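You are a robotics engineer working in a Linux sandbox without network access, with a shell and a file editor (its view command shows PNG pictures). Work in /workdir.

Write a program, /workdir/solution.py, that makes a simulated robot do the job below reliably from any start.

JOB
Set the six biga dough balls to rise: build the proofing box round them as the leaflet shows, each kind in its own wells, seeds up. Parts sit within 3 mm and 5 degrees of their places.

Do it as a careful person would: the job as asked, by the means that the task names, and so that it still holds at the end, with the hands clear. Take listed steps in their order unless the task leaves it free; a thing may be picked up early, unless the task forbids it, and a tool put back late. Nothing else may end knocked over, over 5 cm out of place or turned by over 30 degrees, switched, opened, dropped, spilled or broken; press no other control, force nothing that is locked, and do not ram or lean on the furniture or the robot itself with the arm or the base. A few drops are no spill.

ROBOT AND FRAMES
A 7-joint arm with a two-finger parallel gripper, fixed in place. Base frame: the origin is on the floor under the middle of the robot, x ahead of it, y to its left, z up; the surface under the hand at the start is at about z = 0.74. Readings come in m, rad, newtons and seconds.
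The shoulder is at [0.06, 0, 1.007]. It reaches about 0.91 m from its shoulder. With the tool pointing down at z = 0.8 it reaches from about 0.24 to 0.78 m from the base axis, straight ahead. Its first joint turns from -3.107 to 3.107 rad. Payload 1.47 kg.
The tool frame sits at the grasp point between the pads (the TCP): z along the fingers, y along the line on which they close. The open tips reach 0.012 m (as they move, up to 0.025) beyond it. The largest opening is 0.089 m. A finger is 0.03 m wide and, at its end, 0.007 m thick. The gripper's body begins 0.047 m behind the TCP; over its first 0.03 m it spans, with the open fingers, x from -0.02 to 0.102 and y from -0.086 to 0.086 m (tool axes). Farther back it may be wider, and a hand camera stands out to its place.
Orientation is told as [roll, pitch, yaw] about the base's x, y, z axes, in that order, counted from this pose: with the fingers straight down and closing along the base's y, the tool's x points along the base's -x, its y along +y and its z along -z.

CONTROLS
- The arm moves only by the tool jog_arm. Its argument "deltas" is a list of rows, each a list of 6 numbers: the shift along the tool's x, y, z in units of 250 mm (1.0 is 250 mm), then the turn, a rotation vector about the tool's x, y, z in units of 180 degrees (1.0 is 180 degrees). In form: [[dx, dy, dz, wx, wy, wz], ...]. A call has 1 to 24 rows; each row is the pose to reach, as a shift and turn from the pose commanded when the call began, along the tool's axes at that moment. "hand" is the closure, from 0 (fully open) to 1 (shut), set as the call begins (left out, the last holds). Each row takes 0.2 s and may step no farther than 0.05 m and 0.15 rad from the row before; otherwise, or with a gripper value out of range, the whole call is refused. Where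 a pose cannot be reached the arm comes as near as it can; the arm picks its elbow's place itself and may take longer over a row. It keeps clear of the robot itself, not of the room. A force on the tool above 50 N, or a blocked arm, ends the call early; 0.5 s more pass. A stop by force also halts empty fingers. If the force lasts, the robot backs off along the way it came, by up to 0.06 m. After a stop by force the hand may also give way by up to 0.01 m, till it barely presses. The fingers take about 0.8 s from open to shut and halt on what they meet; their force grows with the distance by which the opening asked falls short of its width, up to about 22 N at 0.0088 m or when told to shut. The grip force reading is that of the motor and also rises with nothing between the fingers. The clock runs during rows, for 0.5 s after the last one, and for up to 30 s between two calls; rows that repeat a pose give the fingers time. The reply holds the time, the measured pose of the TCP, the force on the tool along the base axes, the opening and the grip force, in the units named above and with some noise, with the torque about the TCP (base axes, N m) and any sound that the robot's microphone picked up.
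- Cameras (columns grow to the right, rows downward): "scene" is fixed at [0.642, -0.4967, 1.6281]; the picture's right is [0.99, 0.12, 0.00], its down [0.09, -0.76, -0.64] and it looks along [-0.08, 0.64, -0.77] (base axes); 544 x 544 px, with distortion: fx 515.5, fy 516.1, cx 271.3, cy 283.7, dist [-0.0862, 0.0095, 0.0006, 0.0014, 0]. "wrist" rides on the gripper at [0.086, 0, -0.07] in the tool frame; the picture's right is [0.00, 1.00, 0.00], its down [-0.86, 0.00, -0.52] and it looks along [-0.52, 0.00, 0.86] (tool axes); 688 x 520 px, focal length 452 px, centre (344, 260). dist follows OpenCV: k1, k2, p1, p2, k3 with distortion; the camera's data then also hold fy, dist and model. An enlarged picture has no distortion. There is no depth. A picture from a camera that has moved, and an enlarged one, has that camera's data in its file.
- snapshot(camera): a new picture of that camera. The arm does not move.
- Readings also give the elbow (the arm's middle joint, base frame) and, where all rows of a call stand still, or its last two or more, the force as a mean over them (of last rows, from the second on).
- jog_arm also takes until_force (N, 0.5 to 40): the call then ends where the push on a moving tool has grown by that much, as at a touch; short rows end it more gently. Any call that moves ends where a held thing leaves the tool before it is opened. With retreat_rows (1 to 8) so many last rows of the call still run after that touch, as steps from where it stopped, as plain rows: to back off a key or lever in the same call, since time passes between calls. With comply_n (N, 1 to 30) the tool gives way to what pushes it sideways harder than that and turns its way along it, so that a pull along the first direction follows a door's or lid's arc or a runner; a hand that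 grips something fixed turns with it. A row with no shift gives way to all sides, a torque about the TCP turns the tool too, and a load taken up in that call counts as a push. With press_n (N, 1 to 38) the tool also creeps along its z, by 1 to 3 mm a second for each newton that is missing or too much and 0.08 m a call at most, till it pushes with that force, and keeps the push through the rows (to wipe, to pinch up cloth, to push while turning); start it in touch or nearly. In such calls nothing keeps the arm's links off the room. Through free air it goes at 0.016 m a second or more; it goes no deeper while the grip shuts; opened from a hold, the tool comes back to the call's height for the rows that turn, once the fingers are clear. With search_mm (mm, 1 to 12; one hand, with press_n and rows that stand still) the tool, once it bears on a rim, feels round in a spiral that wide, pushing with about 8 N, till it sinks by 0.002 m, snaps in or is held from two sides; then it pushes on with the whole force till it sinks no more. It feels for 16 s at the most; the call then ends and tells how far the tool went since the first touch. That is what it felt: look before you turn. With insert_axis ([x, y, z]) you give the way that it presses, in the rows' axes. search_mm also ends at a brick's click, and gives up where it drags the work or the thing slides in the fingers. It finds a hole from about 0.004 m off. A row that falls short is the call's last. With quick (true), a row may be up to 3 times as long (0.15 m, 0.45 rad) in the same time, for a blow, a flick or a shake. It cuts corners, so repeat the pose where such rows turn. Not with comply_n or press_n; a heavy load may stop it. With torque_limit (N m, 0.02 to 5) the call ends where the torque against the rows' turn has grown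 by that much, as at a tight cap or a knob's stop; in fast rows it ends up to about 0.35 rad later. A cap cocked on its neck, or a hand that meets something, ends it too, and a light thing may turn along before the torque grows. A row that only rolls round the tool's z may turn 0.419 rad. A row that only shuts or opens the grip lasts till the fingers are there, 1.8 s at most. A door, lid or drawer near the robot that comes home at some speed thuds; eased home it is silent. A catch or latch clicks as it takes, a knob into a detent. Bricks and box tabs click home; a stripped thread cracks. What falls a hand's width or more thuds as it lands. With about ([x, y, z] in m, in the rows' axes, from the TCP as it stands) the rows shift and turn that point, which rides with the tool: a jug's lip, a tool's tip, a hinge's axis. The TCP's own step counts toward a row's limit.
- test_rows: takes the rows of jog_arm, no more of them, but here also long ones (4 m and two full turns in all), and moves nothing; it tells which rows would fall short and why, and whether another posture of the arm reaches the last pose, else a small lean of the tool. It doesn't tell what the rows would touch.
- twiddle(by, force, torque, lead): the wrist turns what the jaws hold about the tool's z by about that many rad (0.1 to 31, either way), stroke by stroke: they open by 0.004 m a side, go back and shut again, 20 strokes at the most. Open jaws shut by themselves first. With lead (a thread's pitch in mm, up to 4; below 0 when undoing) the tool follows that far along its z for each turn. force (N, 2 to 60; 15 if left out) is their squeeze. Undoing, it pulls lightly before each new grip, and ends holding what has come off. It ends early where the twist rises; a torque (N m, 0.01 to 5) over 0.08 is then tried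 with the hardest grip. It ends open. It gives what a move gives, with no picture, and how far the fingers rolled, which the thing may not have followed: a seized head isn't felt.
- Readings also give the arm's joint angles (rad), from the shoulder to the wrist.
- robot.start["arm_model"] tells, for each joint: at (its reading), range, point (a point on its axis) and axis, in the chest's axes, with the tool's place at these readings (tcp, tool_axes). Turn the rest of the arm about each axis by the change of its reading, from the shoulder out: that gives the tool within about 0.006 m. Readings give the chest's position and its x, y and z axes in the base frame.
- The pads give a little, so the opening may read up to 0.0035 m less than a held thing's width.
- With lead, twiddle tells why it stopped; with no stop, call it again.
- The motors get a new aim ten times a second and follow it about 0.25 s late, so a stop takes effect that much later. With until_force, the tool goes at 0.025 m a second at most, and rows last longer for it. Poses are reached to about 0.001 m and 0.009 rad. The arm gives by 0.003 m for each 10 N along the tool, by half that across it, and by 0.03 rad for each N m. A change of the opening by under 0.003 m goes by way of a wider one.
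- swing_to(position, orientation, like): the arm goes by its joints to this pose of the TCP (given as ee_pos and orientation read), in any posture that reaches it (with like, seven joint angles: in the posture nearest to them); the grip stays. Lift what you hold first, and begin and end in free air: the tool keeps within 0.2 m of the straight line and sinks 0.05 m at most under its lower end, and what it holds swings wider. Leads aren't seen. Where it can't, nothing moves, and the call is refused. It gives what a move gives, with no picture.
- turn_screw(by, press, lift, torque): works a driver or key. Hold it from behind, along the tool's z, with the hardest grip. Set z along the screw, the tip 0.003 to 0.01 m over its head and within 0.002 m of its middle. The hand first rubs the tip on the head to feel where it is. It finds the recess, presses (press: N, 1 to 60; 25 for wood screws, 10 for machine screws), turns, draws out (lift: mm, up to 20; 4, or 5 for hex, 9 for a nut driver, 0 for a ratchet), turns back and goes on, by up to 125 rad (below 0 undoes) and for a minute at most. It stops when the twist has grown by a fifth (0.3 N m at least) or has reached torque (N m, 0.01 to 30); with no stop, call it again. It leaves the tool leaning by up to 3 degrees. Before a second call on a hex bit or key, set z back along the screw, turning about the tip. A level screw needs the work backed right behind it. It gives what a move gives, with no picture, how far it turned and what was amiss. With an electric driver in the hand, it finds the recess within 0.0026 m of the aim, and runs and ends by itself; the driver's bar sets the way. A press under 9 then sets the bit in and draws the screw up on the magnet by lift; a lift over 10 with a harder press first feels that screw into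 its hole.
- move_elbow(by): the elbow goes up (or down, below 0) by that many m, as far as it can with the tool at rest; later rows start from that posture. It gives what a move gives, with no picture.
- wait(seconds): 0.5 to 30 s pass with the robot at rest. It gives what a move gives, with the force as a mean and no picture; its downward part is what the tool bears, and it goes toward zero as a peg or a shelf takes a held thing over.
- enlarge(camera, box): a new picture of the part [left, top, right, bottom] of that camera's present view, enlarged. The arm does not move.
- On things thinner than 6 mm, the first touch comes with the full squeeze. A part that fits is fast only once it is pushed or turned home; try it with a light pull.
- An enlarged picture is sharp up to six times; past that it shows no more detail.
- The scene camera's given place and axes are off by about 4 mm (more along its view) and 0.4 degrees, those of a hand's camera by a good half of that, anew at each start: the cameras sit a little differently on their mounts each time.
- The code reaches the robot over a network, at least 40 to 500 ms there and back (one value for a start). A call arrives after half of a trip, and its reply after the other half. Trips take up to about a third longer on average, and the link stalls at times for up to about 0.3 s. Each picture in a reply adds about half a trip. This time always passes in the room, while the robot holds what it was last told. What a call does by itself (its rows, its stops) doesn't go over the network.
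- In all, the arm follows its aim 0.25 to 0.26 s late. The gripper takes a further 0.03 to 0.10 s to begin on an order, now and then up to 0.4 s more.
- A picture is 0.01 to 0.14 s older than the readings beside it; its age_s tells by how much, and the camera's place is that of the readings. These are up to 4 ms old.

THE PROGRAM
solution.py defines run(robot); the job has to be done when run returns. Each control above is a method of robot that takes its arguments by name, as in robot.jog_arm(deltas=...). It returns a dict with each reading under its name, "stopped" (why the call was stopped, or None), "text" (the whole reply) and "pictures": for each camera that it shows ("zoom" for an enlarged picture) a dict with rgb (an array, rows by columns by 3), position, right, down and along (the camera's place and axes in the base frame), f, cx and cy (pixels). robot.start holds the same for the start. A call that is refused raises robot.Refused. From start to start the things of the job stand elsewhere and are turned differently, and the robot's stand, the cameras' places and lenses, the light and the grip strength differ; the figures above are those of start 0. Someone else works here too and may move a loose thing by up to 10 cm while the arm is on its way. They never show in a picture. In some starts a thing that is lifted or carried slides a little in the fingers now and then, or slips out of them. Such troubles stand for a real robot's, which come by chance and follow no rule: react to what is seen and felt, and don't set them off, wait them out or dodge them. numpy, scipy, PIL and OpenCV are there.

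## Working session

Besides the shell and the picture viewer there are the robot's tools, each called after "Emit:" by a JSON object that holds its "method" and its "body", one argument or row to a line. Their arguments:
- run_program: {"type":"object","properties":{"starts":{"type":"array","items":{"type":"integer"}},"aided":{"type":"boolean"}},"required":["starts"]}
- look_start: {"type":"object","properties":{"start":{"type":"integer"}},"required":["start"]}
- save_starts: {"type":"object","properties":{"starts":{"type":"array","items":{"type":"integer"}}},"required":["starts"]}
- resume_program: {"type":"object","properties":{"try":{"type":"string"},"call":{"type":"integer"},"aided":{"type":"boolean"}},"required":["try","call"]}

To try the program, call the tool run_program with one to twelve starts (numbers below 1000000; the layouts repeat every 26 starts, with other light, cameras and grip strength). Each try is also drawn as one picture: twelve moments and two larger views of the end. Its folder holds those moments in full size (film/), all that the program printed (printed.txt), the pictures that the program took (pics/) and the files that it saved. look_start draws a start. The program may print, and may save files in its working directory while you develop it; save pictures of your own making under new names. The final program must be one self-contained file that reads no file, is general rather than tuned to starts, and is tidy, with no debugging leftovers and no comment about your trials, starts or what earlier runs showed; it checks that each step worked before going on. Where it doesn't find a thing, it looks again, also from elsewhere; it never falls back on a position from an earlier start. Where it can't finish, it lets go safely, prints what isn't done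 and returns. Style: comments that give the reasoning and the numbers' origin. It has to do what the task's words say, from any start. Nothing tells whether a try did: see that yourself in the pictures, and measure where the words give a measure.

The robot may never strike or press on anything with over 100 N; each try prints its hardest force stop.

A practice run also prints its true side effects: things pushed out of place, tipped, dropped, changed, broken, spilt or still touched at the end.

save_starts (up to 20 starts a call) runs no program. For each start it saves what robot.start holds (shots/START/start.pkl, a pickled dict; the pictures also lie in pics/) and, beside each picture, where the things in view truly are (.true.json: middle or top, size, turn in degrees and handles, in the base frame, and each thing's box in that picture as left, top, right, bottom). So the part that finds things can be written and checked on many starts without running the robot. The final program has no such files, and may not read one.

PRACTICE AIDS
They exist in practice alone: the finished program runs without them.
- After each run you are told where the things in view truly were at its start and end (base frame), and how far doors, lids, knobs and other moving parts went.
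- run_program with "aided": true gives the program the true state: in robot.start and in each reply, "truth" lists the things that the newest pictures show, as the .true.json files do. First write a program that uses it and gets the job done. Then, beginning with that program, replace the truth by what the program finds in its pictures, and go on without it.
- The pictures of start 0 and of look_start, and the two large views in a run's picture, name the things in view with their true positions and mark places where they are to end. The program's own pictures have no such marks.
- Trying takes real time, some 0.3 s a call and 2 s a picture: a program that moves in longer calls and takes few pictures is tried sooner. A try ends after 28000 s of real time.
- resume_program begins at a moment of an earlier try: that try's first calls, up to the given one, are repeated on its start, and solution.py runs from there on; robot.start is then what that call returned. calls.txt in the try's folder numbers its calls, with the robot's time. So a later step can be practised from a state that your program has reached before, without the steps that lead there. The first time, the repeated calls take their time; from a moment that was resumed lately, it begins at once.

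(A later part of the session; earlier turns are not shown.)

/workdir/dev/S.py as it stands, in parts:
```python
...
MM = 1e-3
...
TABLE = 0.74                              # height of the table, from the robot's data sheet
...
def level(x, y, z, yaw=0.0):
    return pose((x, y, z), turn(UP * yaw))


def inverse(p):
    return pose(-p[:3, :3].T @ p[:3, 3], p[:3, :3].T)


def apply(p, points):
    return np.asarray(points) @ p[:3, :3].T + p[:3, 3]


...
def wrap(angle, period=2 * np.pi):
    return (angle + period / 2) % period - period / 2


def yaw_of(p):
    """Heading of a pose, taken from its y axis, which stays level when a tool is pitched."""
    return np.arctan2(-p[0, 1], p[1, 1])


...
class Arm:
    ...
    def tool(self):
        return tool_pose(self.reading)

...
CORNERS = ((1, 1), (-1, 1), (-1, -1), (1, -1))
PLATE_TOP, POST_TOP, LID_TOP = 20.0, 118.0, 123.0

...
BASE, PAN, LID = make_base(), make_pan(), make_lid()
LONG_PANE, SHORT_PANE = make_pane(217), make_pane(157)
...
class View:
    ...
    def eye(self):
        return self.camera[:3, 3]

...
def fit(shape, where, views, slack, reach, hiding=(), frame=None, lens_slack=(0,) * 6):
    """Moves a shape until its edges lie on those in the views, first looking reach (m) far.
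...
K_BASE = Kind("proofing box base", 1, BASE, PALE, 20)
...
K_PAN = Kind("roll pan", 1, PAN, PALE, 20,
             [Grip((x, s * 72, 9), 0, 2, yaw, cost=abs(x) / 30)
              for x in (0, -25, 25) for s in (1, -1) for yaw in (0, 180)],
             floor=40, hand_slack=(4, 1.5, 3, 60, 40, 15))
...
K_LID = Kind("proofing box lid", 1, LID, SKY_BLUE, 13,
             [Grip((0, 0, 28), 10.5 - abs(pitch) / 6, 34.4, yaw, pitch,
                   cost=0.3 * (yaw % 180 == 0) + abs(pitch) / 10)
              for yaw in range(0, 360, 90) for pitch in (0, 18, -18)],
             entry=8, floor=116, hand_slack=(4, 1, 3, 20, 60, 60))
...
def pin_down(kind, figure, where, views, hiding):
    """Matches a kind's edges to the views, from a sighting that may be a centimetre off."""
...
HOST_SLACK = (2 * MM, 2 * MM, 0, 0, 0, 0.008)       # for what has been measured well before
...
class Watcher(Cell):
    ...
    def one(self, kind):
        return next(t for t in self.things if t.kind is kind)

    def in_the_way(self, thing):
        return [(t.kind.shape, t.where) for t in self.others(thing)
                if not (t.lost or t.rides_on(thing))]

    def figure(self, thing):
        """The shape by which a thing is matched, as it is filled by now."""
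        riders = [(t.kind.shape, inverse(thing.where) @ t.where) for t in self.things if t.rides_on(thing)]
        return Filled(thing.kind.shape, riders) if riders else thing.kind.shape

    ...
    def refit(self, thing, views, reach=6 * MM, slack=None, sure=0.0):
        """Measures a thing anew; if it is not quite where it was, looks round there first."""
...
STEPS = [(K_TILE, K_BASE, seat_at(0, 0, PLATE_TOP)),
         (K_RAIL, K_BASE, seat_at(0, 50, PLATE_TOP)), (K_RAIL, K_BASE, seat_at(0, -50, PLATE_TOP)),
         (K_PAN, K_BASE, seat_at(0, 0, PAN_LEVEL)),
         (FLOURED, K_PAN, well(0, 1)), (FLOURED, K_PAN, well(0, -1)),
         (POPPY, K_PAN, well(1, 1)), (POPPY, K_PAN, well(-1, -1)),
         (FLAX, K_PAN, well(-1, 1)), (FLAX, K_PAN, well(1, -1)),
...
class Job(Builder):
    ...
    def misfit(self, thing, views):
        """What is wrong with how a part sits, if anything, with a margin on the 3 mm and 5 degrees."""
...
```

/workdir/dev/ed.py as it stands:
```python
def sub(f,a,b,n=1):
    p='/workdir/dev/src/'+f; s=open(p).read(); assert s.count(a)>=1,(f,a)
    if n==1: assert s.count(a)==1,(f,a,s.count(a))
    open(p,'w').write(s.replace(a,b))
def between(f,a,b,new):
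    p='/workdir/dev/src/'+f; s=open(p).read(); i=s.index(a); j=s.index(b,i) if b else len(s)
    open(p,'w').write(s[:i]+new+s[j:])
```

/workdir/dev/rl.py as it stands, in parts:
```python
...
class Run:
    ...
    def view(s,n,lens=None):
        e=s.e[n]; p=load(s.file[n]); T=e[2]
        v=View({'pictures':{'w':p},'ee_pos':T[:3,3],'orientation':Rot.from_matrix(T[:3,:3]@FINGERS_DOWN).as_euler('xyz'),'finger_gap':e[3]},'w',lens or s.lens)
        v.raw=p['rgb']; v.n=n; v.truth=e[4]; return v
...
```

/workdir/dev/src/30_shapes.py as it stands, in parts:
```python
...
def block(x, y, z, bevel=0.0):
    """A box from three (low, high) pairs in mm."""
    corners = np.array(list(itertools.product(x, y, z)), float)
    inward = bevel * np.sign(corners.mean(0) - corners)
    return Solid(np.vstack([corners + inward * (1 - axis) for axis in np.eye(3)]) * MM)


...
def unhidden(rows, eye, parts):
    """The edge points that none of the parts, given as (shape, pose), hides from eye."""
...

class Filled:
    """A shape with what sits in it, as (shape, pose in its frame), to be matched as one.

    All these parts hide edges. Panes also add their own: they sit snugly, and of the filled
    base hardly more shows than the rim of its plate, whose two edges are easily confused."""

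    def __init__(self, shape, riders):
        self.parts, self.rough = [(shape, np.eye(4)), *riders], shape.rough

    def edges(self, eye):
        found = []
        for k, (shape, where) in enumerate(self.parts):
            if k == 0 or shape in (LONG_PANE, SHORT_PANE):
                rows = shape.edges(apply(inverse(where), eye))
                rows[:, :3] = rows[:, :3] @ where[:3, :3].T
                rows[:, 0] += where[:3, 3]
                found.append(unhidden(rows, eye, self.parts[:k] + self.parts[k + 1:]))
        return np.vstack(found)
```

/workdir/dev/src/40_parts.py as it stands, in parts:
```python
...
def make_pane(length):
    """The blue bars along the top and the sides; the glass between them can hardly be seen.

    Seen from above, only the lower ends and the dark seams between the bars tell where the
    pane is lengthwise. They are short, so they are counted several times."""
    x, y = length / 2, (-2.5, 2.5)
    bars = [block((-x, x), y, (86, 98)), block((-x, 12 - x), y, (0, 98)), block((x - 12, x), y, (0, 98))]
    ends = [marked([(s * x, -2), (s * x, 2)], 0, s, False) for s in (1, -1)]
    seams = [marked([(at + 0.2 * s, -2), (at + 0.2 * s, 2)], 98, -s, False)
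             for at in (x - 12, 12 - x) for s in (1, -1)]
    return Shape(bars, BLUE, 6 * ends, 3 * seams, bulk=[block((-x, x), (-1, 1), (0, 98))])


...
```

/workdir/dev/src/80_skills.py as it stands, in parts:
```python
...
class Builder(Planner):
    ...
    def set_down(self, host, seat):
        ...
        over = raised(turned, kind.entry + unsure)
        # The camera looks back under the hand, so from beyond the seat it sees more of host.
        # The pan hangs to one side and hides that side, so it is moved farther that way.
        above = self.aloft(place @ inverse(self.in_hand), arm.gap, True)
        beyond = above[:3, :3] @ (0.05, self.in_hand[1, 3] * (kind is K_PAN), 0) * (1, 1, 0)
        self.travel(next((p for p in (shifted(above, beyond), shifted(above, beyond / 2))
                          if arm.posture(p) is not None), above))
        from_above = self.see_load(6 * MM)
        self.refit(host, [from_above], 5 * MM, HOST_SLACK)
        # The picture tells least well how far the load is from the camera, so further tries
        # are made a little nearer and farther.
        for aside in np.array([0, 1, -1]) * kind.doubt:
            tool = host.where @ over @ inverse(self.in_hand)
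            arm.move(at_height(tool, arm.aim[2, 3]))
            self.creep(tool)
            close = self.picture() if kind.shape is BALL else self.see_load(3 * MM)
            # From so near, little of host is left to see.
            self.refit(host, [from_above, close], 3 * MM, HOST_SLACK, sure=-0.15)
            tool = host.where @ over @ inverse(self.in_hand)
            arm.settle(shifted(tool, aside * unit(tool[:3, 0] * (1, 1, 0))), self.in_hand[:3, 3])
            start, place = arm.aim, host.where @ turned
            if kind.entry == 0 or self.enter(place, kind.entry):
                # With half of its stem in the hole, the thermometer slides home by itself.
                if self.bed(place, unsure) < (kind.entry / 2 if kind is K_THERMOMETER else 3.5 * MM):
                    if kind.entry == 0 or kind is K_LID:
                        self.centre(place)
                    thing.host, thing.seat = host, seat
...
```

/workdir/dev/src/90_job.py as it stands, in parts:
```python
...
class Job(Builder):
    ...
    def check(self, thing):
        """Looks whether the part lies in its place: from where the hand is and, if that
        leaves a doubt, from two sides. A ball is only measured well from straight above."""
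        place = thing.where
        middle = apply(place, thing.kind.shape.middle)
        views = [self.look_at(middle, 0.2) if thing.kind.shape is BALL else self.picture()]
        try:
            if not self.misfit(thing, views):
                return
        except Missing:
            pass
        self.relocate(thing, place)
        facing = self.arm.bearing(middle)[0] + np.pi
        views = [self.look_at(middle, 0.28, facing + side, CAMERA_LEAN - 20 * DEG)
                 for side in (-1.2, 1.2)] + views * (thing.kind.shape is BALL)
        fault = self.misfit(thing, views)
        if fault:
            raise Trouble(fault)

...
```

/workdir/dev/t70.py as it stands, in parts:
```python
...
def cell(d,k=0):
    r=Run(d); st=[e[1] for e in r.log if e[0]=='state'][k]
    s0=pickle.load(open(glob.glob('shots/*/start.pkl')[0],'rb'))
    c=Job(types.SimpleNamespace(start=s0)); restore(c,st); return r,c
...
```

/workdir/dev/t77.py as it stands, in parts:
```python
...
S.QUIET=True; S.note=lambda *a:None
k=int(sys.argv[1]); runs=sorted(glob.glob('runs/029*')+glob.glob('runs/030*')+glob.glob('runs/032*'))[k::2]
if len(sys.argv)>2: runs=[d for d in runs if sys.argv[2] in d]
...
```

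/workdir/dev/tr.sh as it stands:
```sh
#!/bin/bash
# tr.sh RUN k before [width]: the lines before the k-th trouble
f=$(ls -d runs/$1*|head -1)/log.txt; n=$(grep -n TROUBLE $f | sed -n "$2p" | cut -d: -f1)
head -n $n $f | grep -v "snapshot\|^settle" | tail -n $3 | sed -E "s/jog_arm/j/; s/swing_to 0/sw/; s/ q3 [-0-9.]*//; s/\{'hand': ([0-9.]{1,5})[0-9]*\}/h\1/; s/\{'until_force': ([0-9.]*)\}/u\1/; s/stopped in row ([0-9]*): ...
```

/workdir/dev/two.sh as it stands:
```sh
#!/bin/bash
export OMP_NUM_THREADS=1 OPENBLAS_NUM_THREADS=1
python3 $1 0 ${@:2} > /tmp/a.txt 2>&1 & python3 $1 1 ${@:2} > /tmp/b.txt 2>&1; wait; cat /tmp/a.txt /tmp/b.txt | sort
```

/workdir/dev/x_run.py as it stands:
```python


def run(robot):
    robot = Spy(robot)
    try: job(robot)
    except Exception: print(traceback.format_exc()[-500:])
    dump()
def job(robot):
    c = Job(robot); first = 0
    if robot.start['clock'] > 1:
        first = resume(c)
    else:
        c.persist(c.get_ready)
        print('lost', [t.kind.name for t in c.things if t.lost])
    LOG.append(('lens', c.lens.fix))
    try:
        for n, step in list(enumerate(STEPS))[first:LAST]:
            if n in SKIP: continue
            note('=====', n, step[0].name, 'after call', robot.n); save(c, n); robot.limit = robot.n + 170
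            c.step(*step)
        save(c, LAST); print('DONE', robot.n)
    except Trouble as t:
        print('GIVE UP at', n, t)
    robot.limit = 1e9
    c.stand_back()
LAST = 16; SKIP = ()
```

```bash
cd /workdir; cat > /tmp/e1.py <<'E'
from ed import *
sub('40_parts.py','block((-x, x), y, (86, 98))','block((-x, x), y, (89.5, 98))')
E
cd dev; PYTHONPATH=. python3 /tmp/e1.py; cd ..; python3 dev/build.py dev/x_debug.py dev/x_run.py; sed -i "s/+glob.glob('runs\/030\*')//" dev/t77.py; dev/two.sh dev/t77.py | grep " 1[34] " | cut -c5-;  python3 dev/t78.py 029_start69:409 032_start82:435
```

```text
start69 13 [381, 384] old [-0.17  0.24] 0.97 new [ 0.19 -0.31] 0.80 0.46 wide [ 0.18 -0.31] 0.81
start69 13 [381] old [-0.28  0.29] 0.89 new [-0.51 -0.12] 0.84 0.51 wide [-0.5  -0.12] 0.83
start69 14 [409, 412] old [-0.22  0.09] 0.64 new [-0.06  0.32] 0.42 0.11 wide [-0.06  0.32] 0.42
start69 14 [409] old [-0.03  0.1 ] 0.89 new [-0.01  0.31] 0.57 0.34 wide [-0.02  0.31] 0.58
start72 13 [441, 444] old [1.03 0.01] 0.94 new [ 1.24 -0.72] 0.84 0.51 wide [ 1.3  -0.82] 0.82
start72 13 [441] old [1.07 0.02] 0.89 new [ 1.03 -0.2 ] 0.91 0.71 wide [ 1.03 -0.2 ] 0.91
start72 14 [477, 480] old [ 0.51 -0.18] 0.57 new [0.61 0.19] 0.41 0.11 wide [0.6  0.19] 0.41
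start72 14 [477] old [ 0.55 -0.17] 0.88 new [0.52 0.23] 0.53 0.38 wide [0.52 0.22] 0.53
start73 13 [486, 489] old [0.64 0.52] 0.94 new [ 0.24 -0.22] 0.77 0.56 wide [ 0.24 -0.22] 0.77
start73 13 [486] old [0.65 0.53] 0.86 new [0.14 0.04] 0.83 0.64 wide [0.24 0.04] 0.80
start73 14 [512, 515] old [0.17 0.05] 0.61 new [0.51 0.23] 0.42 0.10 wide [0.52 0.22] 0.41
start73 14 [512] old [0.21 0.05] 0.94 new [0.54 0.23] 0.56 0.32 wide [0.53 0.22] 0.55
start74 13 [511, 514] old [-0.88 -0.08] 0.98 new [-0.91 -0.45] 0.89 0.75 wide [-0.91 -0.45] 0.89
start74 13 [511] old [-1.03 -0.11] 0.93 new [-1.07 -0.24] 0.88 0.64 wide [-1.06 -0.23] 0.89
start74 14 [536, 539] old [-1.33 -0.24] 0.61 new [-0.93  0.58] 0.36 0.07 wide [-0.94  0.58] 0.36
start74 14 [536] old [-1.34 -0.23] 0.93 new [-0.85  0.58] 0.44 0.27 wide [-0.85  0.58] 0.44
start105 13 [493, 496] old [0.26 2.76] 0.87 new [0.24 0.06] 0.85 0.64 wide [0.24 0.06] 0.85
start105 13 [493] old [0.49 2.76] 0.90 new [0.65 2.62] 0.47 0.43 wide [0.69 2.62] 0.47
start105 14 [529, 532] old [-0.89  2.85] 0.54 new [-0.37 -0.06] 0.41 0.12 wide [-0.37 -0.06] 0.41
start105 14 [529] old [-0.28  2.85] 0.71 new [-0.43 -0.05] 0.50 0.24 wide [-0.43 -0.05] 0.50
start124 13 [498, 501] old [0.97 0.4 ] 0.99 new [ 1.03 -0.03] 0.82 0.63 wide [ 1.03 -0.03] 0.82
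start124 13 [498] old [0.95 0.44] 0.99 new [0.76 0.14] 0.91 0.72 wide [0.78 0.14] 0.91
start124 14 [523, 526] old [0.81 0.58] 0.63 new [1.18 1.19] 0.34 0.12 wide [1.18 1.19] 0.33
start124 14 [523] old [0.81 0.58] 0.94 new [1.03 0.81] 0.40 0.22 wide [0.82 1.19] 0.40
start126 13 [450, 453] old [0.   0.54] 0.78 new [1.02 1.9 ] 0.71 0.58 wide [1.02 1.9 ] 0.71
start126 13 [450] old [-0.13  0.53] 0.70 new [0.61 1.57] 0.64 0.54 wide [0.6  1.57] 0.63
start126 14 [477, 480] old [0.04 0.89] 0.62 new [0.84 1.34] 0.26 0.09 wide [1.08 1.76] 0.25
start126 14 [477] old [0.02 0.89] 0.90 new [0.78 1.33] 0.35 0.23 wide [0.76 1.77] 0.37
start75 13 [484, 487] old [ 0.98 -2.2 ] 0.75 new [1.05 1.23] 0.77 0.62 wide [1.05 1.23] 0.77
start75 13 [484] old [ 0.92 -2.18] 0.76 new [0.39 1.12] 0.73 0.56 wide [0.45 1.12] 0.74
start75 14 [511, 514] old [0.84 1.04] 0.59 new [0.45 0.82] 0.36 0.08 wide [0.45 0.81] 0.36
start75 14 [511] old [0.83 1.04] 0.85 new [0.61 0.62] 0.43 0.25 wide [0.62 0.62] 0.44
start76 13 [435, 438] old [ 0.04 -0.01] 0.87 new [0.42 0.47] 0.75 0.49 wide [0.42 0.47] 0.75
start76 13 [435] old [ 0.07 -0.02] 0.74 new [0.24 0.5 ] 0.84 0.68 wide [0.24 0.5 ] 0.84
start76 14 [460, 463] old [-0.21  0.08] 0.63 new [-0.53  0.23] 0.40 0.11 wide [-0.52  0.22] 0.40
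start76 14 [460] old [-0.29  0.07] 0.92 new [-0.49  0.22] 0.53 0.26 wide [-0.49  0.22] 0.52
start77 13 [421, 424] old [-0.12  0.58] 0.85 new [-0.11  0.33] 0.54 0.33 wide [-0.11  0.33] 0.55
start77 13 [421] old [-0.15  0.56] 0.90 new [-0.17  0.31] 0.73 0.63 wide [-0.16  0.31] 0.74
start77 14 [447, 450] old [-0.04  0.8 ] 0.61 new [-0.04  0.47] 0.39 0.08 wide [-0.04  0.47] 0.39
start77 14 [447] old [0.02 0.81] 0.87 new [-0.13  0.48] 0.48 0.33 wide [-0.13  0.48] 0.48
start78 13 [518, 521] old [ 0.81 -0.68] 0.99 new [0.85 0.14] 0.85 0.82 wide [0.85 0.14] 0.85
start78 13 [518] old [ 0.93 -0.73] 1.00 new [0.87 0.07] 0.81 0.79 wide [0.82 0.08] 0.83
start78 14 [559, 562] old [ 3.02 -3.11] 0.61 new [ 0.39 -0.01] 0.41 0.20 wide [ 0.39 -0.01] 0.41
start78 14 [559] old [ 3.07 -3.1 ] 0.82 new [ 0.45 -0.01] 0.50 0.29 wide [ 0.45 -0.01] 0.49
start80 13 [411, 414] old [ 0.75 -0.44] 0.92 new [ 0.73 -0.57] 0.90 0.77 wide [ 0.73 -0.57] 0.90
start80 13 [411] old [ 1.21 -0.47] 0.98 new [ 1.12 -0.83] 0.92 0.76 wide [ 1.12 -0.83] 0.92
start80 14 [436, 439] old [ 0.59 -0.24] 0.61 new [ 1.06 -0.79] 0.33 0.09 wide [ 1.08 -0.79] 0.33
start80 14 [436] old [ 0.61 -0.23] 0.91 new [ 1.01 -0.79] 0.46 0.22 wide [ 1.08 -0.78] 0.45
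start82 13 [407, 410] old [-0.2   0.02] 0.97 new [-0.29 -0.13] 0.82 0.69 wide [-0.28 -0.13] 0.82
start82 13 [407] old [0.01 0.04] 0.97 new [-0.1  -0.04] 0.87 0.59 wide [-0.13 -0.05] 0.88
start82 14 [435, 438] old [-0.45 -0.26] 0.60 new [-0.69 -0.13] 0.41 0.03 wide [-0.71 -0.13] 0.42
start82 14 [435] old [-0.46 -0.26] 0.94 new [-0.59 -0.13] 0.56 0.30 wide [-0.6  -0.13] 0.56
0.570902394106814 541
0.5571428571428572 560
```

View /workdir/v/a.png

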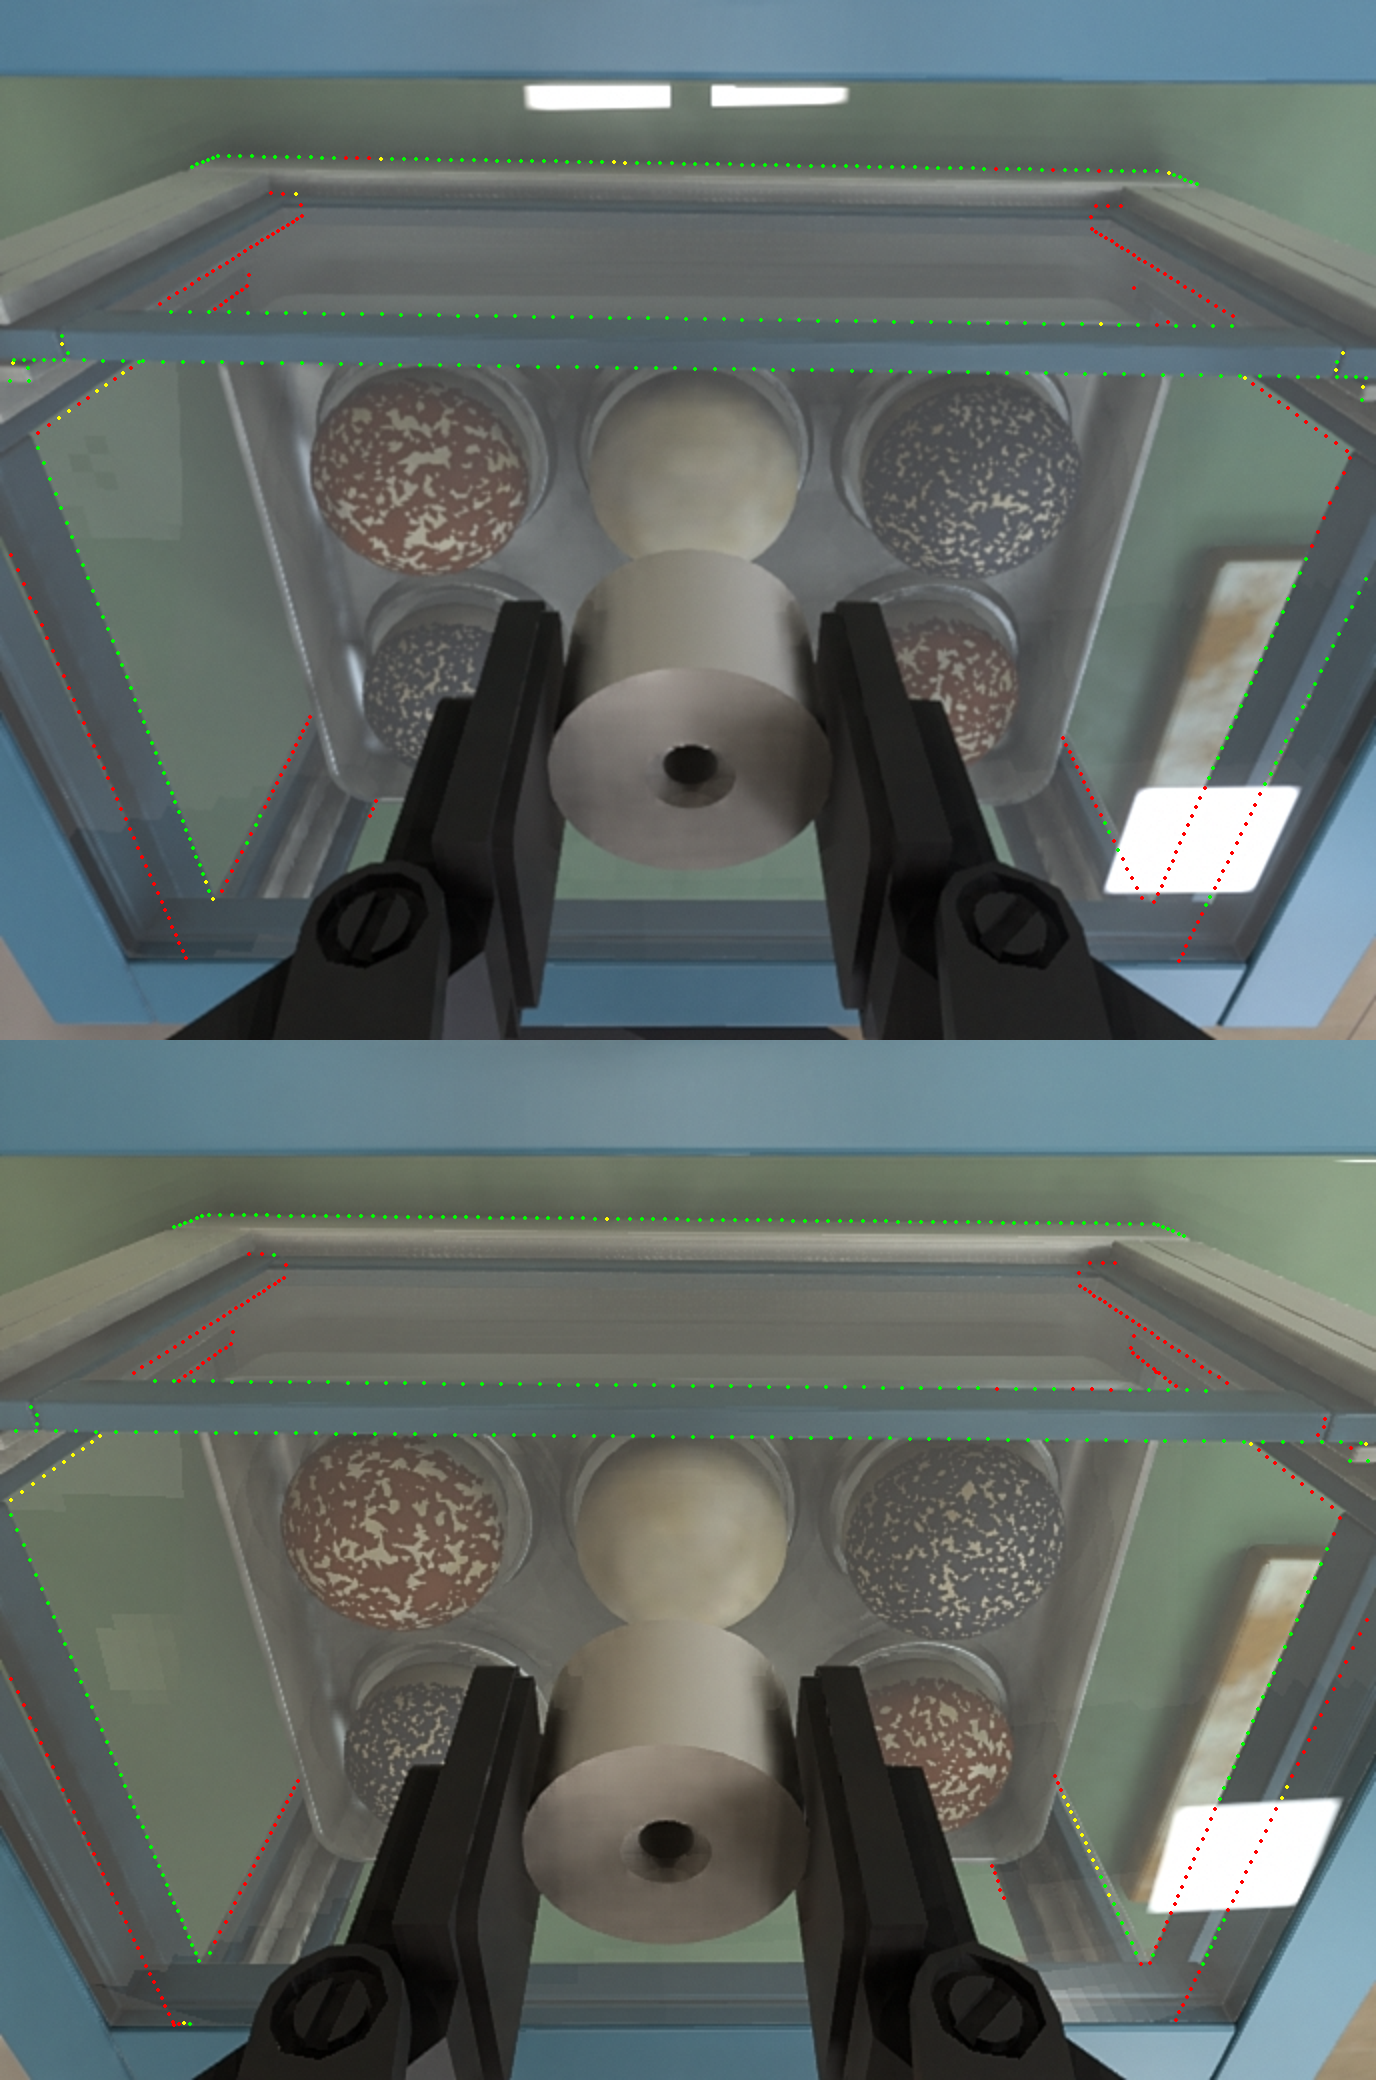

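```bash
cd /workdir; cat > /tmp/e1.py <<'E'
from ed import *
between('30_shapes.py','class Filled:',None,'''class Filled:
    """A shape with what sits in it, as (shape, pose in its frame), to be matched as one.

    All these parts hide edges. The panes' top bars also add their own: they sit snugly, and
    of the filled base little else shows but its plate, whose two edges are easily confused."""

    def __init__(self, shape, riders):
        self.parts, self.rough = [(shape, np.eye(4)), *riders], shape.rough

    def edges(self, eye):
        found = [unhidden(self.parts[0][0].edges(eye), eye, self.parts[1:])]
        for k, (shape, where) in enumerate(self.parts):
            if shape in (LONG_PANE, SHORT_PANE):
                rows = shape.edges(apply(inverse(where), eye))
                rows = rows[rows[:, 0, 2] > (BAR_LEVEL - 0.1) * MM]
                rows[:, :3] = rows[:, :3] @ where[:3, :3].T
                rows[:, 0] += where[:3, 3]
                found.append(unhidden(rows, eye, self.parts[:k] + self.parts[k + 1:]))
        return np.vstack(found)


''')
sub('40_parts.py','block((-x, x), y, (89.5, 98))','block((-x, x), y, (BAR_LEVEL, 98))')
sub('40_parts.py','PLATE_TOP, POST_TOP, LID_TOP = 20.0, 118.0, 123.0','PLATE_TOP, POST_TOP, LID_TOP, BAR_LEVEL = 20.0, 118.0, 123.0, 89.5')
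E
cd dev; PYTHONPATH=. python3 /tmp/e1.py; cd ..; python3 dev/build.py dev/x_debug.py dev/x_run.py;  dev/two.sh dev/t77.py | grep  " 1[1-4] " | cut -c10- | awk '{print}' | sed 's/wide.*//' > /tmp/o.txt; grep " 14 " /tmp/o.txt; python3 - <<'E'
import re,numpy as np
for st in ('11','12','13'):
    R=[]
    for l in open('/tmp/o.txt'):
        if l.split()[1]==st and 'None' not in l:
            x=[float(a) for a in re.findall(r'-?\d+\.\d*',l)]; R.append(x)
    R=np.array(R); print(st,len(R),'old rms',np.sqrt((R[:,:2]**2).mean(0)),'new',np.sqrt((R[:,3:5]**2).mean(0)),np.abs(R[:,3:5]).max(0),'min sup',R[:,5:7].min(0))
E
cat > dev/t80.py <<'E'
from t70 import *
import S
S.QUIET=True; S.note=lambda *a:None
r,c=cell('032_start105',14); base=c.one(K_BASE); c.held=c.one(K_LID)
vs=[r.view(n,c.lens) for n in (604,606)]
L=[f for f in r.fits if f[1]=='LID' and f[4]==[602]][0]; ih=inverse(r.e[602][2])@L[3]
for v in vs: v.load=[(LID,v.tool@ih)]
for dx,dy in ((0,0),(8,0),(0,8),(-8,0),(0,-8),(3,10)):
    f=pin_down(K_BASE,c.figure(base),level(.474+dx*MM,-.043+dy*MM,TABLE,yaw_of(base.where)+.04),vs,c.in_the_way(base)); print(f.where[:3,3]/MM,f.support)
E
python3 dev/t80.py
```

```text
69 14 [409, 412] old [-0.22  0.09] 0.64 new [-0.12  0.32] 0.44 0.10 
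69 14 [409] old [-0.03  0.1 ] 0.89 new [-0.02  0.31] 0.75 0.53 
72 14 [477, 480] old [ 0.51 -0.18] 0.57 new [0.65 0.23] 0.43 0.11 
72 14 [477] old [ 0.55 -0.17] 0.88 new [0.49 0.22] 0.68 0.58 
73 14 [512, 515] old [0.17 0.05] 0.61 new [0.51 0.23] 0.41 0.07 
73 14 [512] old [0.21 0.05] 0.94 new [0.56 0.23] 0.71 0.50 
74 14 [536, 539] old [-1.33 -0.24] 0.61 new [-0.92  0.58] 0.37 0.05 
74 14 [536] old [-1.34 -0.23] 0.93 new [-0.83  0.57] 0.57 0.42 
105 14 [529, 532] old [-0.89  2.85] 0.54 new [-0.3  -0.06] 0.44 0.10 
105 14 [529] old [-0.28  2.85] 0.71 new [-0.42 -0.05] 0.63 0.35 
124 14 [523, 526] old [0.81 0.58] 0.63 new [1.08 0.88] 0.37 0.11 
124 14 [523] old [0.81 0.58] 0.94 new [1.03 0.82] 0.51 0.34 
126 14 [477, 480] old [0.04 0.89] 0.62 new [0.94 1.26] 0.26 0.10 
126 14 [477] old [0.02 0.89] 0.90 new [0.82 1.11] 0.44 0.34 
75 14 [511, 514] old [0.84 1.04] 0.59 new [0.42 0.63] 0.37 0.10 
75 14 [511] old [0.83 1.04] 0.85 new [0.59 0.62] 0.56 0.40 
76 14 [460, 463] old [-0.21  0.08] 0.63 new [-1.22  0.22] 0.39 0.07 
76 14 [460] old [-0.29  0.07] 0.92 new [-0.48  0.22] 0.68 0.40 
77 14 [447, 450] old [-0.04  0.8 ] 0.61 new [0.   0.48] 0.35 0.08 
77 14 [447] old [0.02 0.81] 0.87 new [-0.13  0.49] 0.55 0.41 
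78 14 [559, 562] old [ 3.02 -3.11] 0.61 new [ 0.3  -0.01] 0.43 0.22 
78 14 [559] old [ 3.07 -3.1 ] 0.82 new [0.42 0.01] 0.59 0.36 
80 14 [436, 439] old [ 0.59 -0.24] 0.61 new [ 1.13 -0.79] 0.35 0.09 
80 14 [436] old [ 0.61 -0.23] 0.91 new [ 0.98 -0.79] 0.58 0.33 
82 14 [435, 438] old [-0.45 -0.26] 0.60 new [-0.76 -0.12] 0.42 0.05 
82 14 [435] old [-0.46 -0.26] 0.94 new [-0.59 -0.13] 0.73 0.48 
11 26 old rms [0.59586395 0.61205518] new [0.58257717 0.36167878] [1.07 0.77] min sup [0.79 0.12]
12 26 old rms [0.63643841 0.89341824] new [0.61237558 0.43127717] [1.15 0.89] min sup [0.75 0.59]
13 26 old rms [0.69576742 1.04748784] new [0.73534921 0.83802194] [1.24 2.64] min sup [0.48 0.28]
[473.96 -42.87 739.15] 0.7847049044056525
[473.96 -42.87 739.15] 0.7847049044056525
[473.96 -42.87 739.15] 0.7855361596009975
[473.96 -42.87 739.15] 0.7838736492103076
[473.96 -42.87 739.15] 0.7847049044056525
[473.96 -42.87 739.15] 0.7855361596009975
```

```bash
cd /workdir; cat > dev/t81.py <<'E'
from t70 import *
import S
S.QUIET=True; N=[]; S.note=lambda *a:N.append(a)
k=int(sys.argv[1]); runs=sorted(glob.glob('runs/029*')+glob.glob('runs/032*'))[k::2]
for d in runs:
    r=Run(d); sts=[e[1] for e in r.log if e[0]=='state']
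    for j,st in enumerate(sts[:-1]):
        if not int(sys.argv[2])<=st['n']<=int(sys.argv[3]): continue
        _,c=cell(d,j+1); end=sts[j+1]['call']
        kind,hk,seat=STEPS[st['n']]; t=[t for t in c.things if t.seat is seat][0]; base=t.host
        e=[e for e in r.fits if e[1]=={K_BASE:'BASE',K_LID:'LID',K_PAN:'PAN'}[hk] and st['call']<e[4][-1]<=end][-1]
        vs=[r.view(n,c.lens) for n in e[4]]
        t.where=min((base.where@seat@u for u in kind.turns),key=lambda p:abs(wrap(yaw_of(p)-yaw_of(t.where))))
        f=fit(c.figure(base),base.where,vs,HOST_SLACK,1.5*MM,c.in_the_way(base),level(*base.where[:3,3],yaw_of(base.where)))
        T=[x for x in vs[0].truth or [] if {K_BASE:'box base',K_LID:'lid',K_PAN:'roll pan'}[hk] in x['name']]
        err=lambda w:((apply(w,hk.shape.middle)-T[0]['centre'])@w[:3,:3])[:2]/MM if T else None
        N.clear()
        try: m=c.misfit(t,vs)
        except Trouble as x: m=x
        print(st['n'],d[5:],e[4],'old',err(e[3]),'%.2f'%e[6],'new',err(f.where),'%.2f %.2f'%(f.support,f.firm),m,[n[1] for n in N if n[0]=='check'])
E
dev/two.sh dev/t81.py 13 15 | sed 's/array//; s/_start/ /'
```

```text
13 029 69 [396] old [0.17 1.31] 0.90 new [0.27 0.51] 0.69 0.52 None [([-0.42,  0.01,  0.  ])]
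13 029 72 [464] old [0.51 0.43] 0.89 new [1.22 0.15] 0.64 0.63 None [([0.39, 0.53, 0.  ])]
13 029 73 [500] old [0.42 0.51] 0.91 new [0.48 0.4 ] 0.71 0.41 None [([ 0.6 , -0.36,  0.  ])]
13 029 74 [524] old [-0.81  1.62] 0.82 new [-0.77  1.04] 0.78 0.68 None [([-0.15,  0.03,  0.  ])]
13 032 105 [516] old [0.25 2.03] 0.81 new [0.71 1.56] 0.67 0.37 None [([-0.23, -0.02,  0.  ])]
13 032 124 [510] old [0.5 0.4] 0.91 new [ 0.63 -0.05] 0.84 0.72 None [([-0.13, -0.4 ,  0.  ])]
13 032 126 [465] old [0.12 0.64] 0.89 new [0.4  1.09] 0.64 0.31 None [([ 0.39, -0.12,  0.  ])]
13 032 75 [499] old [ 0.59 -0.63] 0.75 new [1.41 0.81] 0.58 0.50 None [([-0.76, -0.17,  0.  ])]
13 032 76 [447] old [-0.31 -0.35] 0.89 new [-0.13  0.09] 0.88 0.81 None [([ 0.66, -0.03,  0.  ])]
13 032 77 [435] old [0.6  1.31] 0.89 new [0.69 0.89] 0.61 0.26 None [([-1.23, -0.51,  0.  ])]
13 032 78 [532] old [ 0.82 -0.82] 0.92 new [1.45 0.29] 0.69 0.62 None [([-0.06, -0.01,  0.  ])]
13 032 80 [424] old [ 0.57 -0.52] 0.93 new [ 0.69 -0.94] 0.86 0.73 None [([-0.52, -0.83, -0.  ])]
13 032 82 [422] old [-0.47  0.3 ] 0.80 new [-0.53 -0.11] 0.76 0.60 None [([-0.09,  0.01,  0.  ])]
14 029 69 [422, 424] old [-0.22  0.49] 1.00 new [-0.13  0.5 ] 0.78 0.02 None [([-1.18, -0.19,  0.3 ])]
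14 029 72 [493, 495] old [0.51 0.27] 1.00 new [-0.25  0.28] 1.00 1.00 None [([ 0.88, -1.6 ,  0.24])]
14 029 73 [530, 532] old [0.17 0.56] 1.00 new [-0.35  0.55] 1.00 1.00 None [([0.09, 0.2 , 0.24])]
14 029 74 [554, 556] old [-1.33  0.71] 1.00 new [-1.12  0.71] 1.00 1.00 None [([-0.14, -0.39,  0.12])]
14 032 124 [538, 540] old [0.81 1.02] 1.00 new [0.74 1.03] 1.00 1.00 None [([ 0.02,  0.14, -0.  ])]
14 032 126 [491, 493] old [0.04 1.51] 1.00 new [1.52 1.51] 1.00 0.99 None [([-0.36, -0.72, -0.67])]
14 032 75 [521] old [2.23 1.04] 0.44 new [2.24 2.64] 0.45 0.31 None [([-1.27, -1.04,  0.  ])]
14 032 76 [474, 476] old [-0.21  0.46] 1.00 new [0.8  0.46] 0.99 0.99 None [([ 0.29, -0.28,  0.31])]
14 032 77 [460, 462] old [-0.04  0.2 ] 0.97 new [0.15 0.2 ] 0.97 1.00 None [([-0.95,  0.27,  0.16])]
14 032 78 [653] old [ 0.21 -2.72] 0.45 new [ 0.19 -3.23] 0.93 0.76 None [([0.72, 1.78, 0.  ])]
14 032 80 [450, 452] old [ 0.59 -0.47] 1.00 new [ 1.1  -0.48] 1.00 1.00 None [([-1.08,  0.13, -0.16])]
14 032 82 [449, 451] old [-0.45  0.17] 1.00 new [0.11 0.17] 0.80 0.02 None [([-1.46, -0.07,  0.58])]
15 029 69 [478, 480] old [ 0.5  -0.16] 0.98 new [ 0.51 -0.16] 0.98 0.90 None [([-0.28, -0.54,  1.43])]
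15 029 73 [568, 570] old [-0.7   0.38] 0.98 new [-0.71  0.38] 0.98 0.98 None [([ 0.99, -0.02,  0.98])]
15 029 74 [590, 592] old [0.74 0.5 ] 0.99 new [0.75 0.5 ] 0.99 0.94 None [([-0.64,  0.66,  1.13])]
15 032 124 [602, 604] old [-0.85 -0.82] 1.00 new [-0.85 -0.82] 1.00 1.00 None [([0.3 , 0.25, 0.45])]
15 032 126 [527, 529] old [-0.74 -1.4 ] 0.93 new [-0.74 -1.4 ] 0.93 0.65 None [([1.07, 1.41, 0.1 ])]
15 032 75 [561, 563] old [0.55 0.73] 0.99 new [0.55 0.73] 0.99 0.97 None [([0.4 , 0.62, 1.29])]
15 032 76 [521, 523] old [ 0.62 -0.1 ] 0.95 new [ 0.62 -0.1 ] 0.95 0.87 None [([-0.54,  1.37,  1.29])]
15 032 77 [517, 519] old [0.24 0.17] 1.00 new [0.24 0.17] 1.00 0.99 None [([1.09, 0.33, 1.29])]
15 032 78 [692, 694] old [-1.03  0.16] 1.00 new [-1.03  0.16] 1.00 0.99 None [([-0.57, -0.06,  0.94])]
15 032 80 [490, 492] old [1.31 0.29] 0.99 new [1.31 0.3 ] 0.98 1.00 None [([-0.7 ,  0.1 ,  1.18])]
15 032 82 [509] old [-1.07  0.46] 0.96 new [-1.06  0.47] 0.96 0.93 None [([ 1.8, -0.5, -0. ])]
```

```bash
cd /workdir; dev/tr.sh 032_start75 2 22; echo; dev/tr.sh 032_start75 3 16; echo; dev/tr.sh 032_start124 2 16
```

```text
entry False [1.2,-0.3,0.8,0.,0.,-0.01] 0 -3.248
 fit LONG_PANE [381.] d [0.21,-0.35,-0.27] [-0.1,-1.45,-2.26] sup 1.00 1.00 at [381.07,466.43,854.57] -44.84
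swung -1.45
#382 835.4 j 19 u7 [425.4,421.1,866.3] F [-2.1,-1.9,-0.4] [0.03,0.1,-0.02] gap 4.6/26N 
#383 837.6 j 8 u7 [425.5,421.1,859.9] F [-2.9,-1.5,1.3] [0.04,0.12,-0.01] gap 4.6/27N 
left -2.17
#384 838.9 j 1 h0.898 [426.3,421.,859.2] F [-0.4,0.4,-0.6] [-0.01,-0.02,0.01] gap 8.0/0N 
#385 840.5 j 5 [434.7,411.2,896.9] F [-0.4,-1.,-0.4] [0.,-0.01,0.02] gap 8.0/0N 
#386 841.5 j 2 [435.4,410.3,902.] F [-0.6,0.8,-0.9] [0.,0.,0.] gap 8.0/0N 
 fit BASE [387.] d [-0.24,-0.15,0.] [0.,0.,0.59] sup 0.88 0.77 at [320.36,405.55,739.54] -45.02
 fit BASE [387.] d [-0.24,-0.15,0.] [0.,0.,0.59] sup 0.88 0.75 at [320.36,405.55,739.54] -45.02
 fit LONG_PANE [387.] d [0.43,0.2,0.] [-0.44,0.05,1.9] sup 0.93 0.52 at [381.28,465.82,759.54] -44.91
check [0.43,0.2,0.] 0.1088 0.02549
===== 11 long side pane after call 387
#388 843.9 j 1 h0.831 [435.4,410.3,901.9] F [0.4,0.6,-0.3] [-0.03,-0.03,0.01] gap 14.9/0N 
#389 845.8 sw [242.1,658.7,907.7] F [-0.1,1.2,-0.5] [0.02,0.,-0.02] gap 14.9/0N 
 fit LONG_PANE [390.] d [0.08,-1.84,-0.97] [7.36,-1.35,20.42] sup 0.41 0.31 at [209.95,676.81,747.71] -32.13
#391 847.8 j 3 u4 [240.1,656.8,886.6] F [-0.3,0.5,0.3] [0.04,0.,0.01] gap 14.9/0N 
 fit LONG_PANE [390.,392.] d [0.01,0.07,-0.18] [9.81,0.62,1.7] sup 0.37 0.31 at [209.99,676.86,747.53] -32.03
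 search LONG_PANE [392.] d [-13.,9.,0.] sup 0.69 0.69 at [196.95,685.81,747.71]
 fit LONG_PANE [392.] d [-8.24,-0.65,0.03] [9.07,-0.32,5.66] sup 0.37 0.35 at [189.62,689.65,747.74] -31.80
TROUBLE the long side pane is not where it was

#457 945.1 j 19 u7 [406.8,328.2,866.7] F [-2.4,1.2,1.8] [0.,0.03,-0.07] gap 5.3/27N 
#458 947.3 j 8 u7 [406.7,328.,859.3] F [-0.5,-0.8,1.3] [0.06,-0.04,-0.03] gap 4.8/27N 
left -2.663
#459 948.6 j 1 h0.898 [407.7,328.,858.7] F [-0.2,-0.6,-0.2] [0.,0.02,-0.05] gap 8.0/0N 
#460 950.2 j 5 [407.2,327.3,898.4] F [0.5,0.,0.] [0.,0.02,0.01] gap 8.0/0N 
 fit BASE [461.] d [-0.25,0.4,0.] [0.,0.,-1.76] sup 0.89 0.82 at [320.63,405.23,739.54] -44.85
 fit BASE [461.] d [-0.25,0.41,0.] [0.,0.,-1.8] sup 0.89 0.82 at [320.64,405.24,739.54] -44.86
 fit SHORT_PANE [461.] d [-0.7,0.34,0.] [0.1,-0.66,-0.81] sup 0.98 0.90 at [403.24,324.02,759.54] -134.90
check [0.7,-0.34,0.] 0.04668 0.03809
===== 13 short side pane after call 461
#462 953.0 j 1 h0.831 [407.2,327.2,898.2] F [-0.6,0.3,0.2] [0.02,0.,0.03] gap 14.9/0N 
#463 956.1 sw [244.1,673.2,906.7] F [0.1,-0.3,0.2] [-0.01,0.04,0.] gap 14.9/0N 
 fit SHORT_PANE [464.] d [-0.66,-2.32,-0.61] [6.82,-0.28,26.97] sup 0.39 0.31 at [216.55,688.08,747.54] -31.82
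 search SHORT_PANE [464.] d [-12.,2.,0.] sup 0.75 0.75 at [206.38,691.65,748.15]
 fit SHORT_PANE [464.] d [-0.18,-1.49,-0.05] [-17.15,0.78,-0.08] sup 0.63 0.38 at [205.41,690.5,748.1] -33.37
TROUBLE the short side pane is not where it was

#439 1001.2 j 18 u7 [337.6,329.1,866.4] F [0.7,0.,-0.5] [0.04,0.07,-0.01] gap 4.7/21N 
#440 1003.7 j 9 u7 [337.7,328.7,859.2] F [0.1,-0.6,0.2] [0.05,0.05,0.01] gap 4.7/22N 
left -2.236
#441 1005.1 j 1 h0.898 [337.5,328.5,858.] F [0.5,-0.2,0.4] [0.03,0.,0.03] gap 8.1/0N 
#442 1006.8 j 5 [337.2,329.,898.4] F [1.1,-0.3,0.6] [-0.01,-0.04,0.] gap 8.1/0N 
 fit BASE [443.] d [-0.26,0.07,0.] [0.,0.,-0.03] sup 0.94 1.00 at [422.93,365.33,740.64] -44.36
 fit BASE [443.] d [-0.26,0.07,0.] [0.,0.,-0.03] sup 0.94 1.00 at [422.93,365.33,740.64] -44.36
 fit LONG_PANE [443.] d [0.56,0.74,0.] [2.52,-1.,-0.83] sup 0.96 0.80 at [364.07,304.34,760.64] -44.40
check [0.56,0.74,0.] 0.04755 0.1555
===== 12 short side pane after call 443
#444 1009.1 j 1 h0.831 [337.2,328.9,898.2] F [0.4,0.4,0.1] [-0.01,-0.01,-0.03] gap 14.8/0N 
#445 1011.0 sw [243.8,583.2,907.1] F [-0.1,0.7,0.] [0.02,0.01,0.04] gap 14.8/0N 
 fit SHORT_PANE [446.] d [-0.1,-2.47,0.25] [-7.75,0.07,-0.03] sup 0.31 0.27 at [245.59,573.79,748.51] -36.63
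 search SHORT_PANE [446.] d [-3.,-6.,0.] sup 0.77 0.77 at [244.14,569.72,748.26]
 fit SHORT_PANE [446.] d [-0.93,-0.16,0.24] [3.59,-1.05,-0.77] sup 0.64 0.32 at [243.3,570.14,748.5] -36.68
TROUBLE the short side pane is not where it was
```

```bash
cd /workdir; cat > /tmp/e1.py <<'E'
from ed import *
sub('30_shapes.py','''        for k, (shape, where) in enumerate(self.parts):
            if shape in (LONG_PANE, SHORT_PANE):''','''        covered = any(shape is LID for shape, _ in self.parts)
        for k, (shape, where) in enumerate(self.parts):
            if shape in (LONG_PANE, SHORT_PANE) and not covered:''')
sub('80_skills.py','''        self.refit(host, [from_above], 5 * MM, HOST_SLACK)
''','''        # The lid's glass dulls the edges behind it, and from nearer its lip hides them.
        self.refit(host, [from_above], 5 * MM, HOST_SLACK, sure=-0.1 * (kind is K_LID))
''')
sub('80_skills.py','''            # From so near, little of host is left to see.
            self.refit(host, [from_above, close], 3 * MM, HOST_SLACK, sure=-0.15)
''','''            if kind is not K_LID:           # from so near, little of host is left to see
                self.refit(host, [from_above, close], 3 * MM, HOST_SLACK, sure=-0.15)
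''')
sub('90_job.py','''        leaves a doubt, from two sides. A ball is only measured well from straight above."""''','''        leaves a doubt, from two sides. A ball is only measured well from straight above;
        the lid hides the base from there."""''')
sub('90_job.py','''            if not self.misfit(thing, views):
                return''','''            if thing.kind is not K_LID and not self.misfit(thing, views):
                return''')
E
cd dev; PYTHONPATH=. python3 /tmp/e1.py; cd ..; python3 dev/build.py dev/x_debug.py dev/x_run.py; grep -n "TROUBLE\|=====\|FOUND\|^lean\|^check\|LOST" runs/032_start83/log.txt | cut -c1-120 | tail -42; dev/tr.sh 032_start83 2 14
```

```text
38:FOUND roll pan [727.44,163.48,746.5] -48.37 0
48:FOUND proofing box lid [183.61,408.13,745.91] -43.09 1.479e-06
58:FOUND terracotta warming tile [380.32,86.42,740.66] -45.02 0
77:FOUND leaflet [704.5,482.43,742.66] -49.43 0
98:FOUND long side pane [358.78,557.01,753.34] -40.79 1.207e-06
99:FOUND long side pane [384.57,587.42,753.5] -40.8 1.207e-06
120:FOUND short side pane [306.82,496.25,752.23] -40.69 1.207e-06
121:FOUND short side pane [332.95,526.83,753.32] -40.71 0
134:FOUND wooden rail [570.69,408.94,745.9] -44.55 0
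135:FOUND wooden rail [521.19,376.96,746.27] -55 0
148:FOUND poppy seed dough ball [584.,-70.5,752.] -0 0
149:FOUND poppy seed dough ball [508.5,-12.,752.] -0 0
161:FOUND flax seed dough ball [657.,-197.,746.] -0 0
162:FOUND flax seed dough ball [637.,-10.,752.] -0 0
197:FOUND floured dough ball [747.5,-149.,745.5] -0 0
198:FOUND floured dough ball [732.,-63.5,752.] -0 0
208:FOUND floured board [609.95,-38.35,744.07] -41.75 2.832e-06
218:FOUND thermometer block [861.21,51.12,747.35] 43.88 0
396:FOUND dial thermometer [856.4,-22.7,813.82] -0 180
457:===== 0 terracotta warming tile after call 28
503:check [0.,-0.16,0.] 0.1885 0.005755
504:===== 1 wooden rail after call 54
518:TROUBLE a move ended early (stopped in row 7: the held thing left the tool; the commanded pose is now the measured o
545:FOUND wooden rail [566.28,416.99,740.12] -46.88 1.207e-06
590:check [0.24,0.49,0.] 0.2244 0.01253
591:===== 2 wooden rail after call 95
633:check [0.13,-0.58,0.] 0.1546 0.006512
634:===== 3 roll pan after call 119
675:check [-0.86,0.37,0.] 0.2291 0.1532
676:===== 4 floured dough ball after call 141
710:lean 6 0.8294 0.8296 [748.5,-150.5,758.75]
751:check [-0.,-0.,-0.] 0 0
752:===== 5 floured dough ball after call 173
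787:lean 6 0.7694 0.7732 [732.5,-63.,770.25]
828:check [-0.06,-0.7,0.] 0 0
829:===== 6 poppy seed dough ball after call 206
862:lean 4 0.7535 0.7598 [584.,-68.5,770.75]
903:check [-0.77,-0.64,-0.] 0 0
904:===== 7 poppy seed dough ball after call 237
937:lean 6 0.7759 0.7783 [510.5,-12.,770.75]
954:TROUBLE a move ended early (stopped in row 11: the held thing left the tool; the commanded pose is now the measured 
1254:TROUBLE a poppy seed dough ball is nowhere to be seen
#244 586.6 j 1 h0.346 [477.8,2.6,906.] F [0.5,0.4,0.4] [0.01,0.01,-0.02] gap 57.5/0N 
#245 594.2 sw [511.1,-11.5,894.5] F [0.2,0.2,1.] [0.03,0.01,-0.02] gap 57.5/0N 
 search BALL [246.] d [-1.,0.,1.5] sup 0.76 0.77 at [509.5,-12.,754.5]
 search BALL [246.] d [1.,0.,0.] sup 0.77 0.79 at [510.5,-12.,752.]
#247 598.6 j 6 u4 [509.5,-12.3,828.] F [0.2,-0.2,-0.6] [0.06,-0.03,0.03] gap 57.5/0N 
 search BALL [246.,248.] d [-0.5,0.,2.] sup 0.78 0.80 at [510.,-12.,754.]
 search BALL [246.,248.] d [1.,0.,0.] sup 0.79 0.79 at [511.,-12.,752.]
#249 602.6 j 11 u4 [510.1,-11.5,788.4] F [-0.2,-0.2,0.2] [0.,-0.02,0.] gap 57.5/0N 
#250 603.9 j 1 h0.527 [510.3,-11.5,788.7] F [-0.6,-0.3,0.7] [-0.01,-0.02,0.01] gap 46.3/11N 
#251 605.8 j 5 [510.4,-10.6,818.6] F [-0.6,0.,0.] [-0.04,0.01,0.] gap 46.3/12N 
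#252 607.8 j 6 [511.5,-12.,909.5] F [0.3,-0.4,-1.2] [0.,0.03,-0.04] gap 46.3/12N 
 search BALL [253.] d [0.,0.,5.] sup 0.70 0.70 at [512.2,-12.5,873.8]
#254 612.7 j 18 [452.8,126.5,907.7] F [-0.4,2.2,-0.2] [-0.23,-0.1,0.04] gap 41.6/0N stopped in row 11: the held thing left the too
TROUBLE a move ended early (stopped in row 11: the held thing left the tool; the commanded pose is now the measured one)
```

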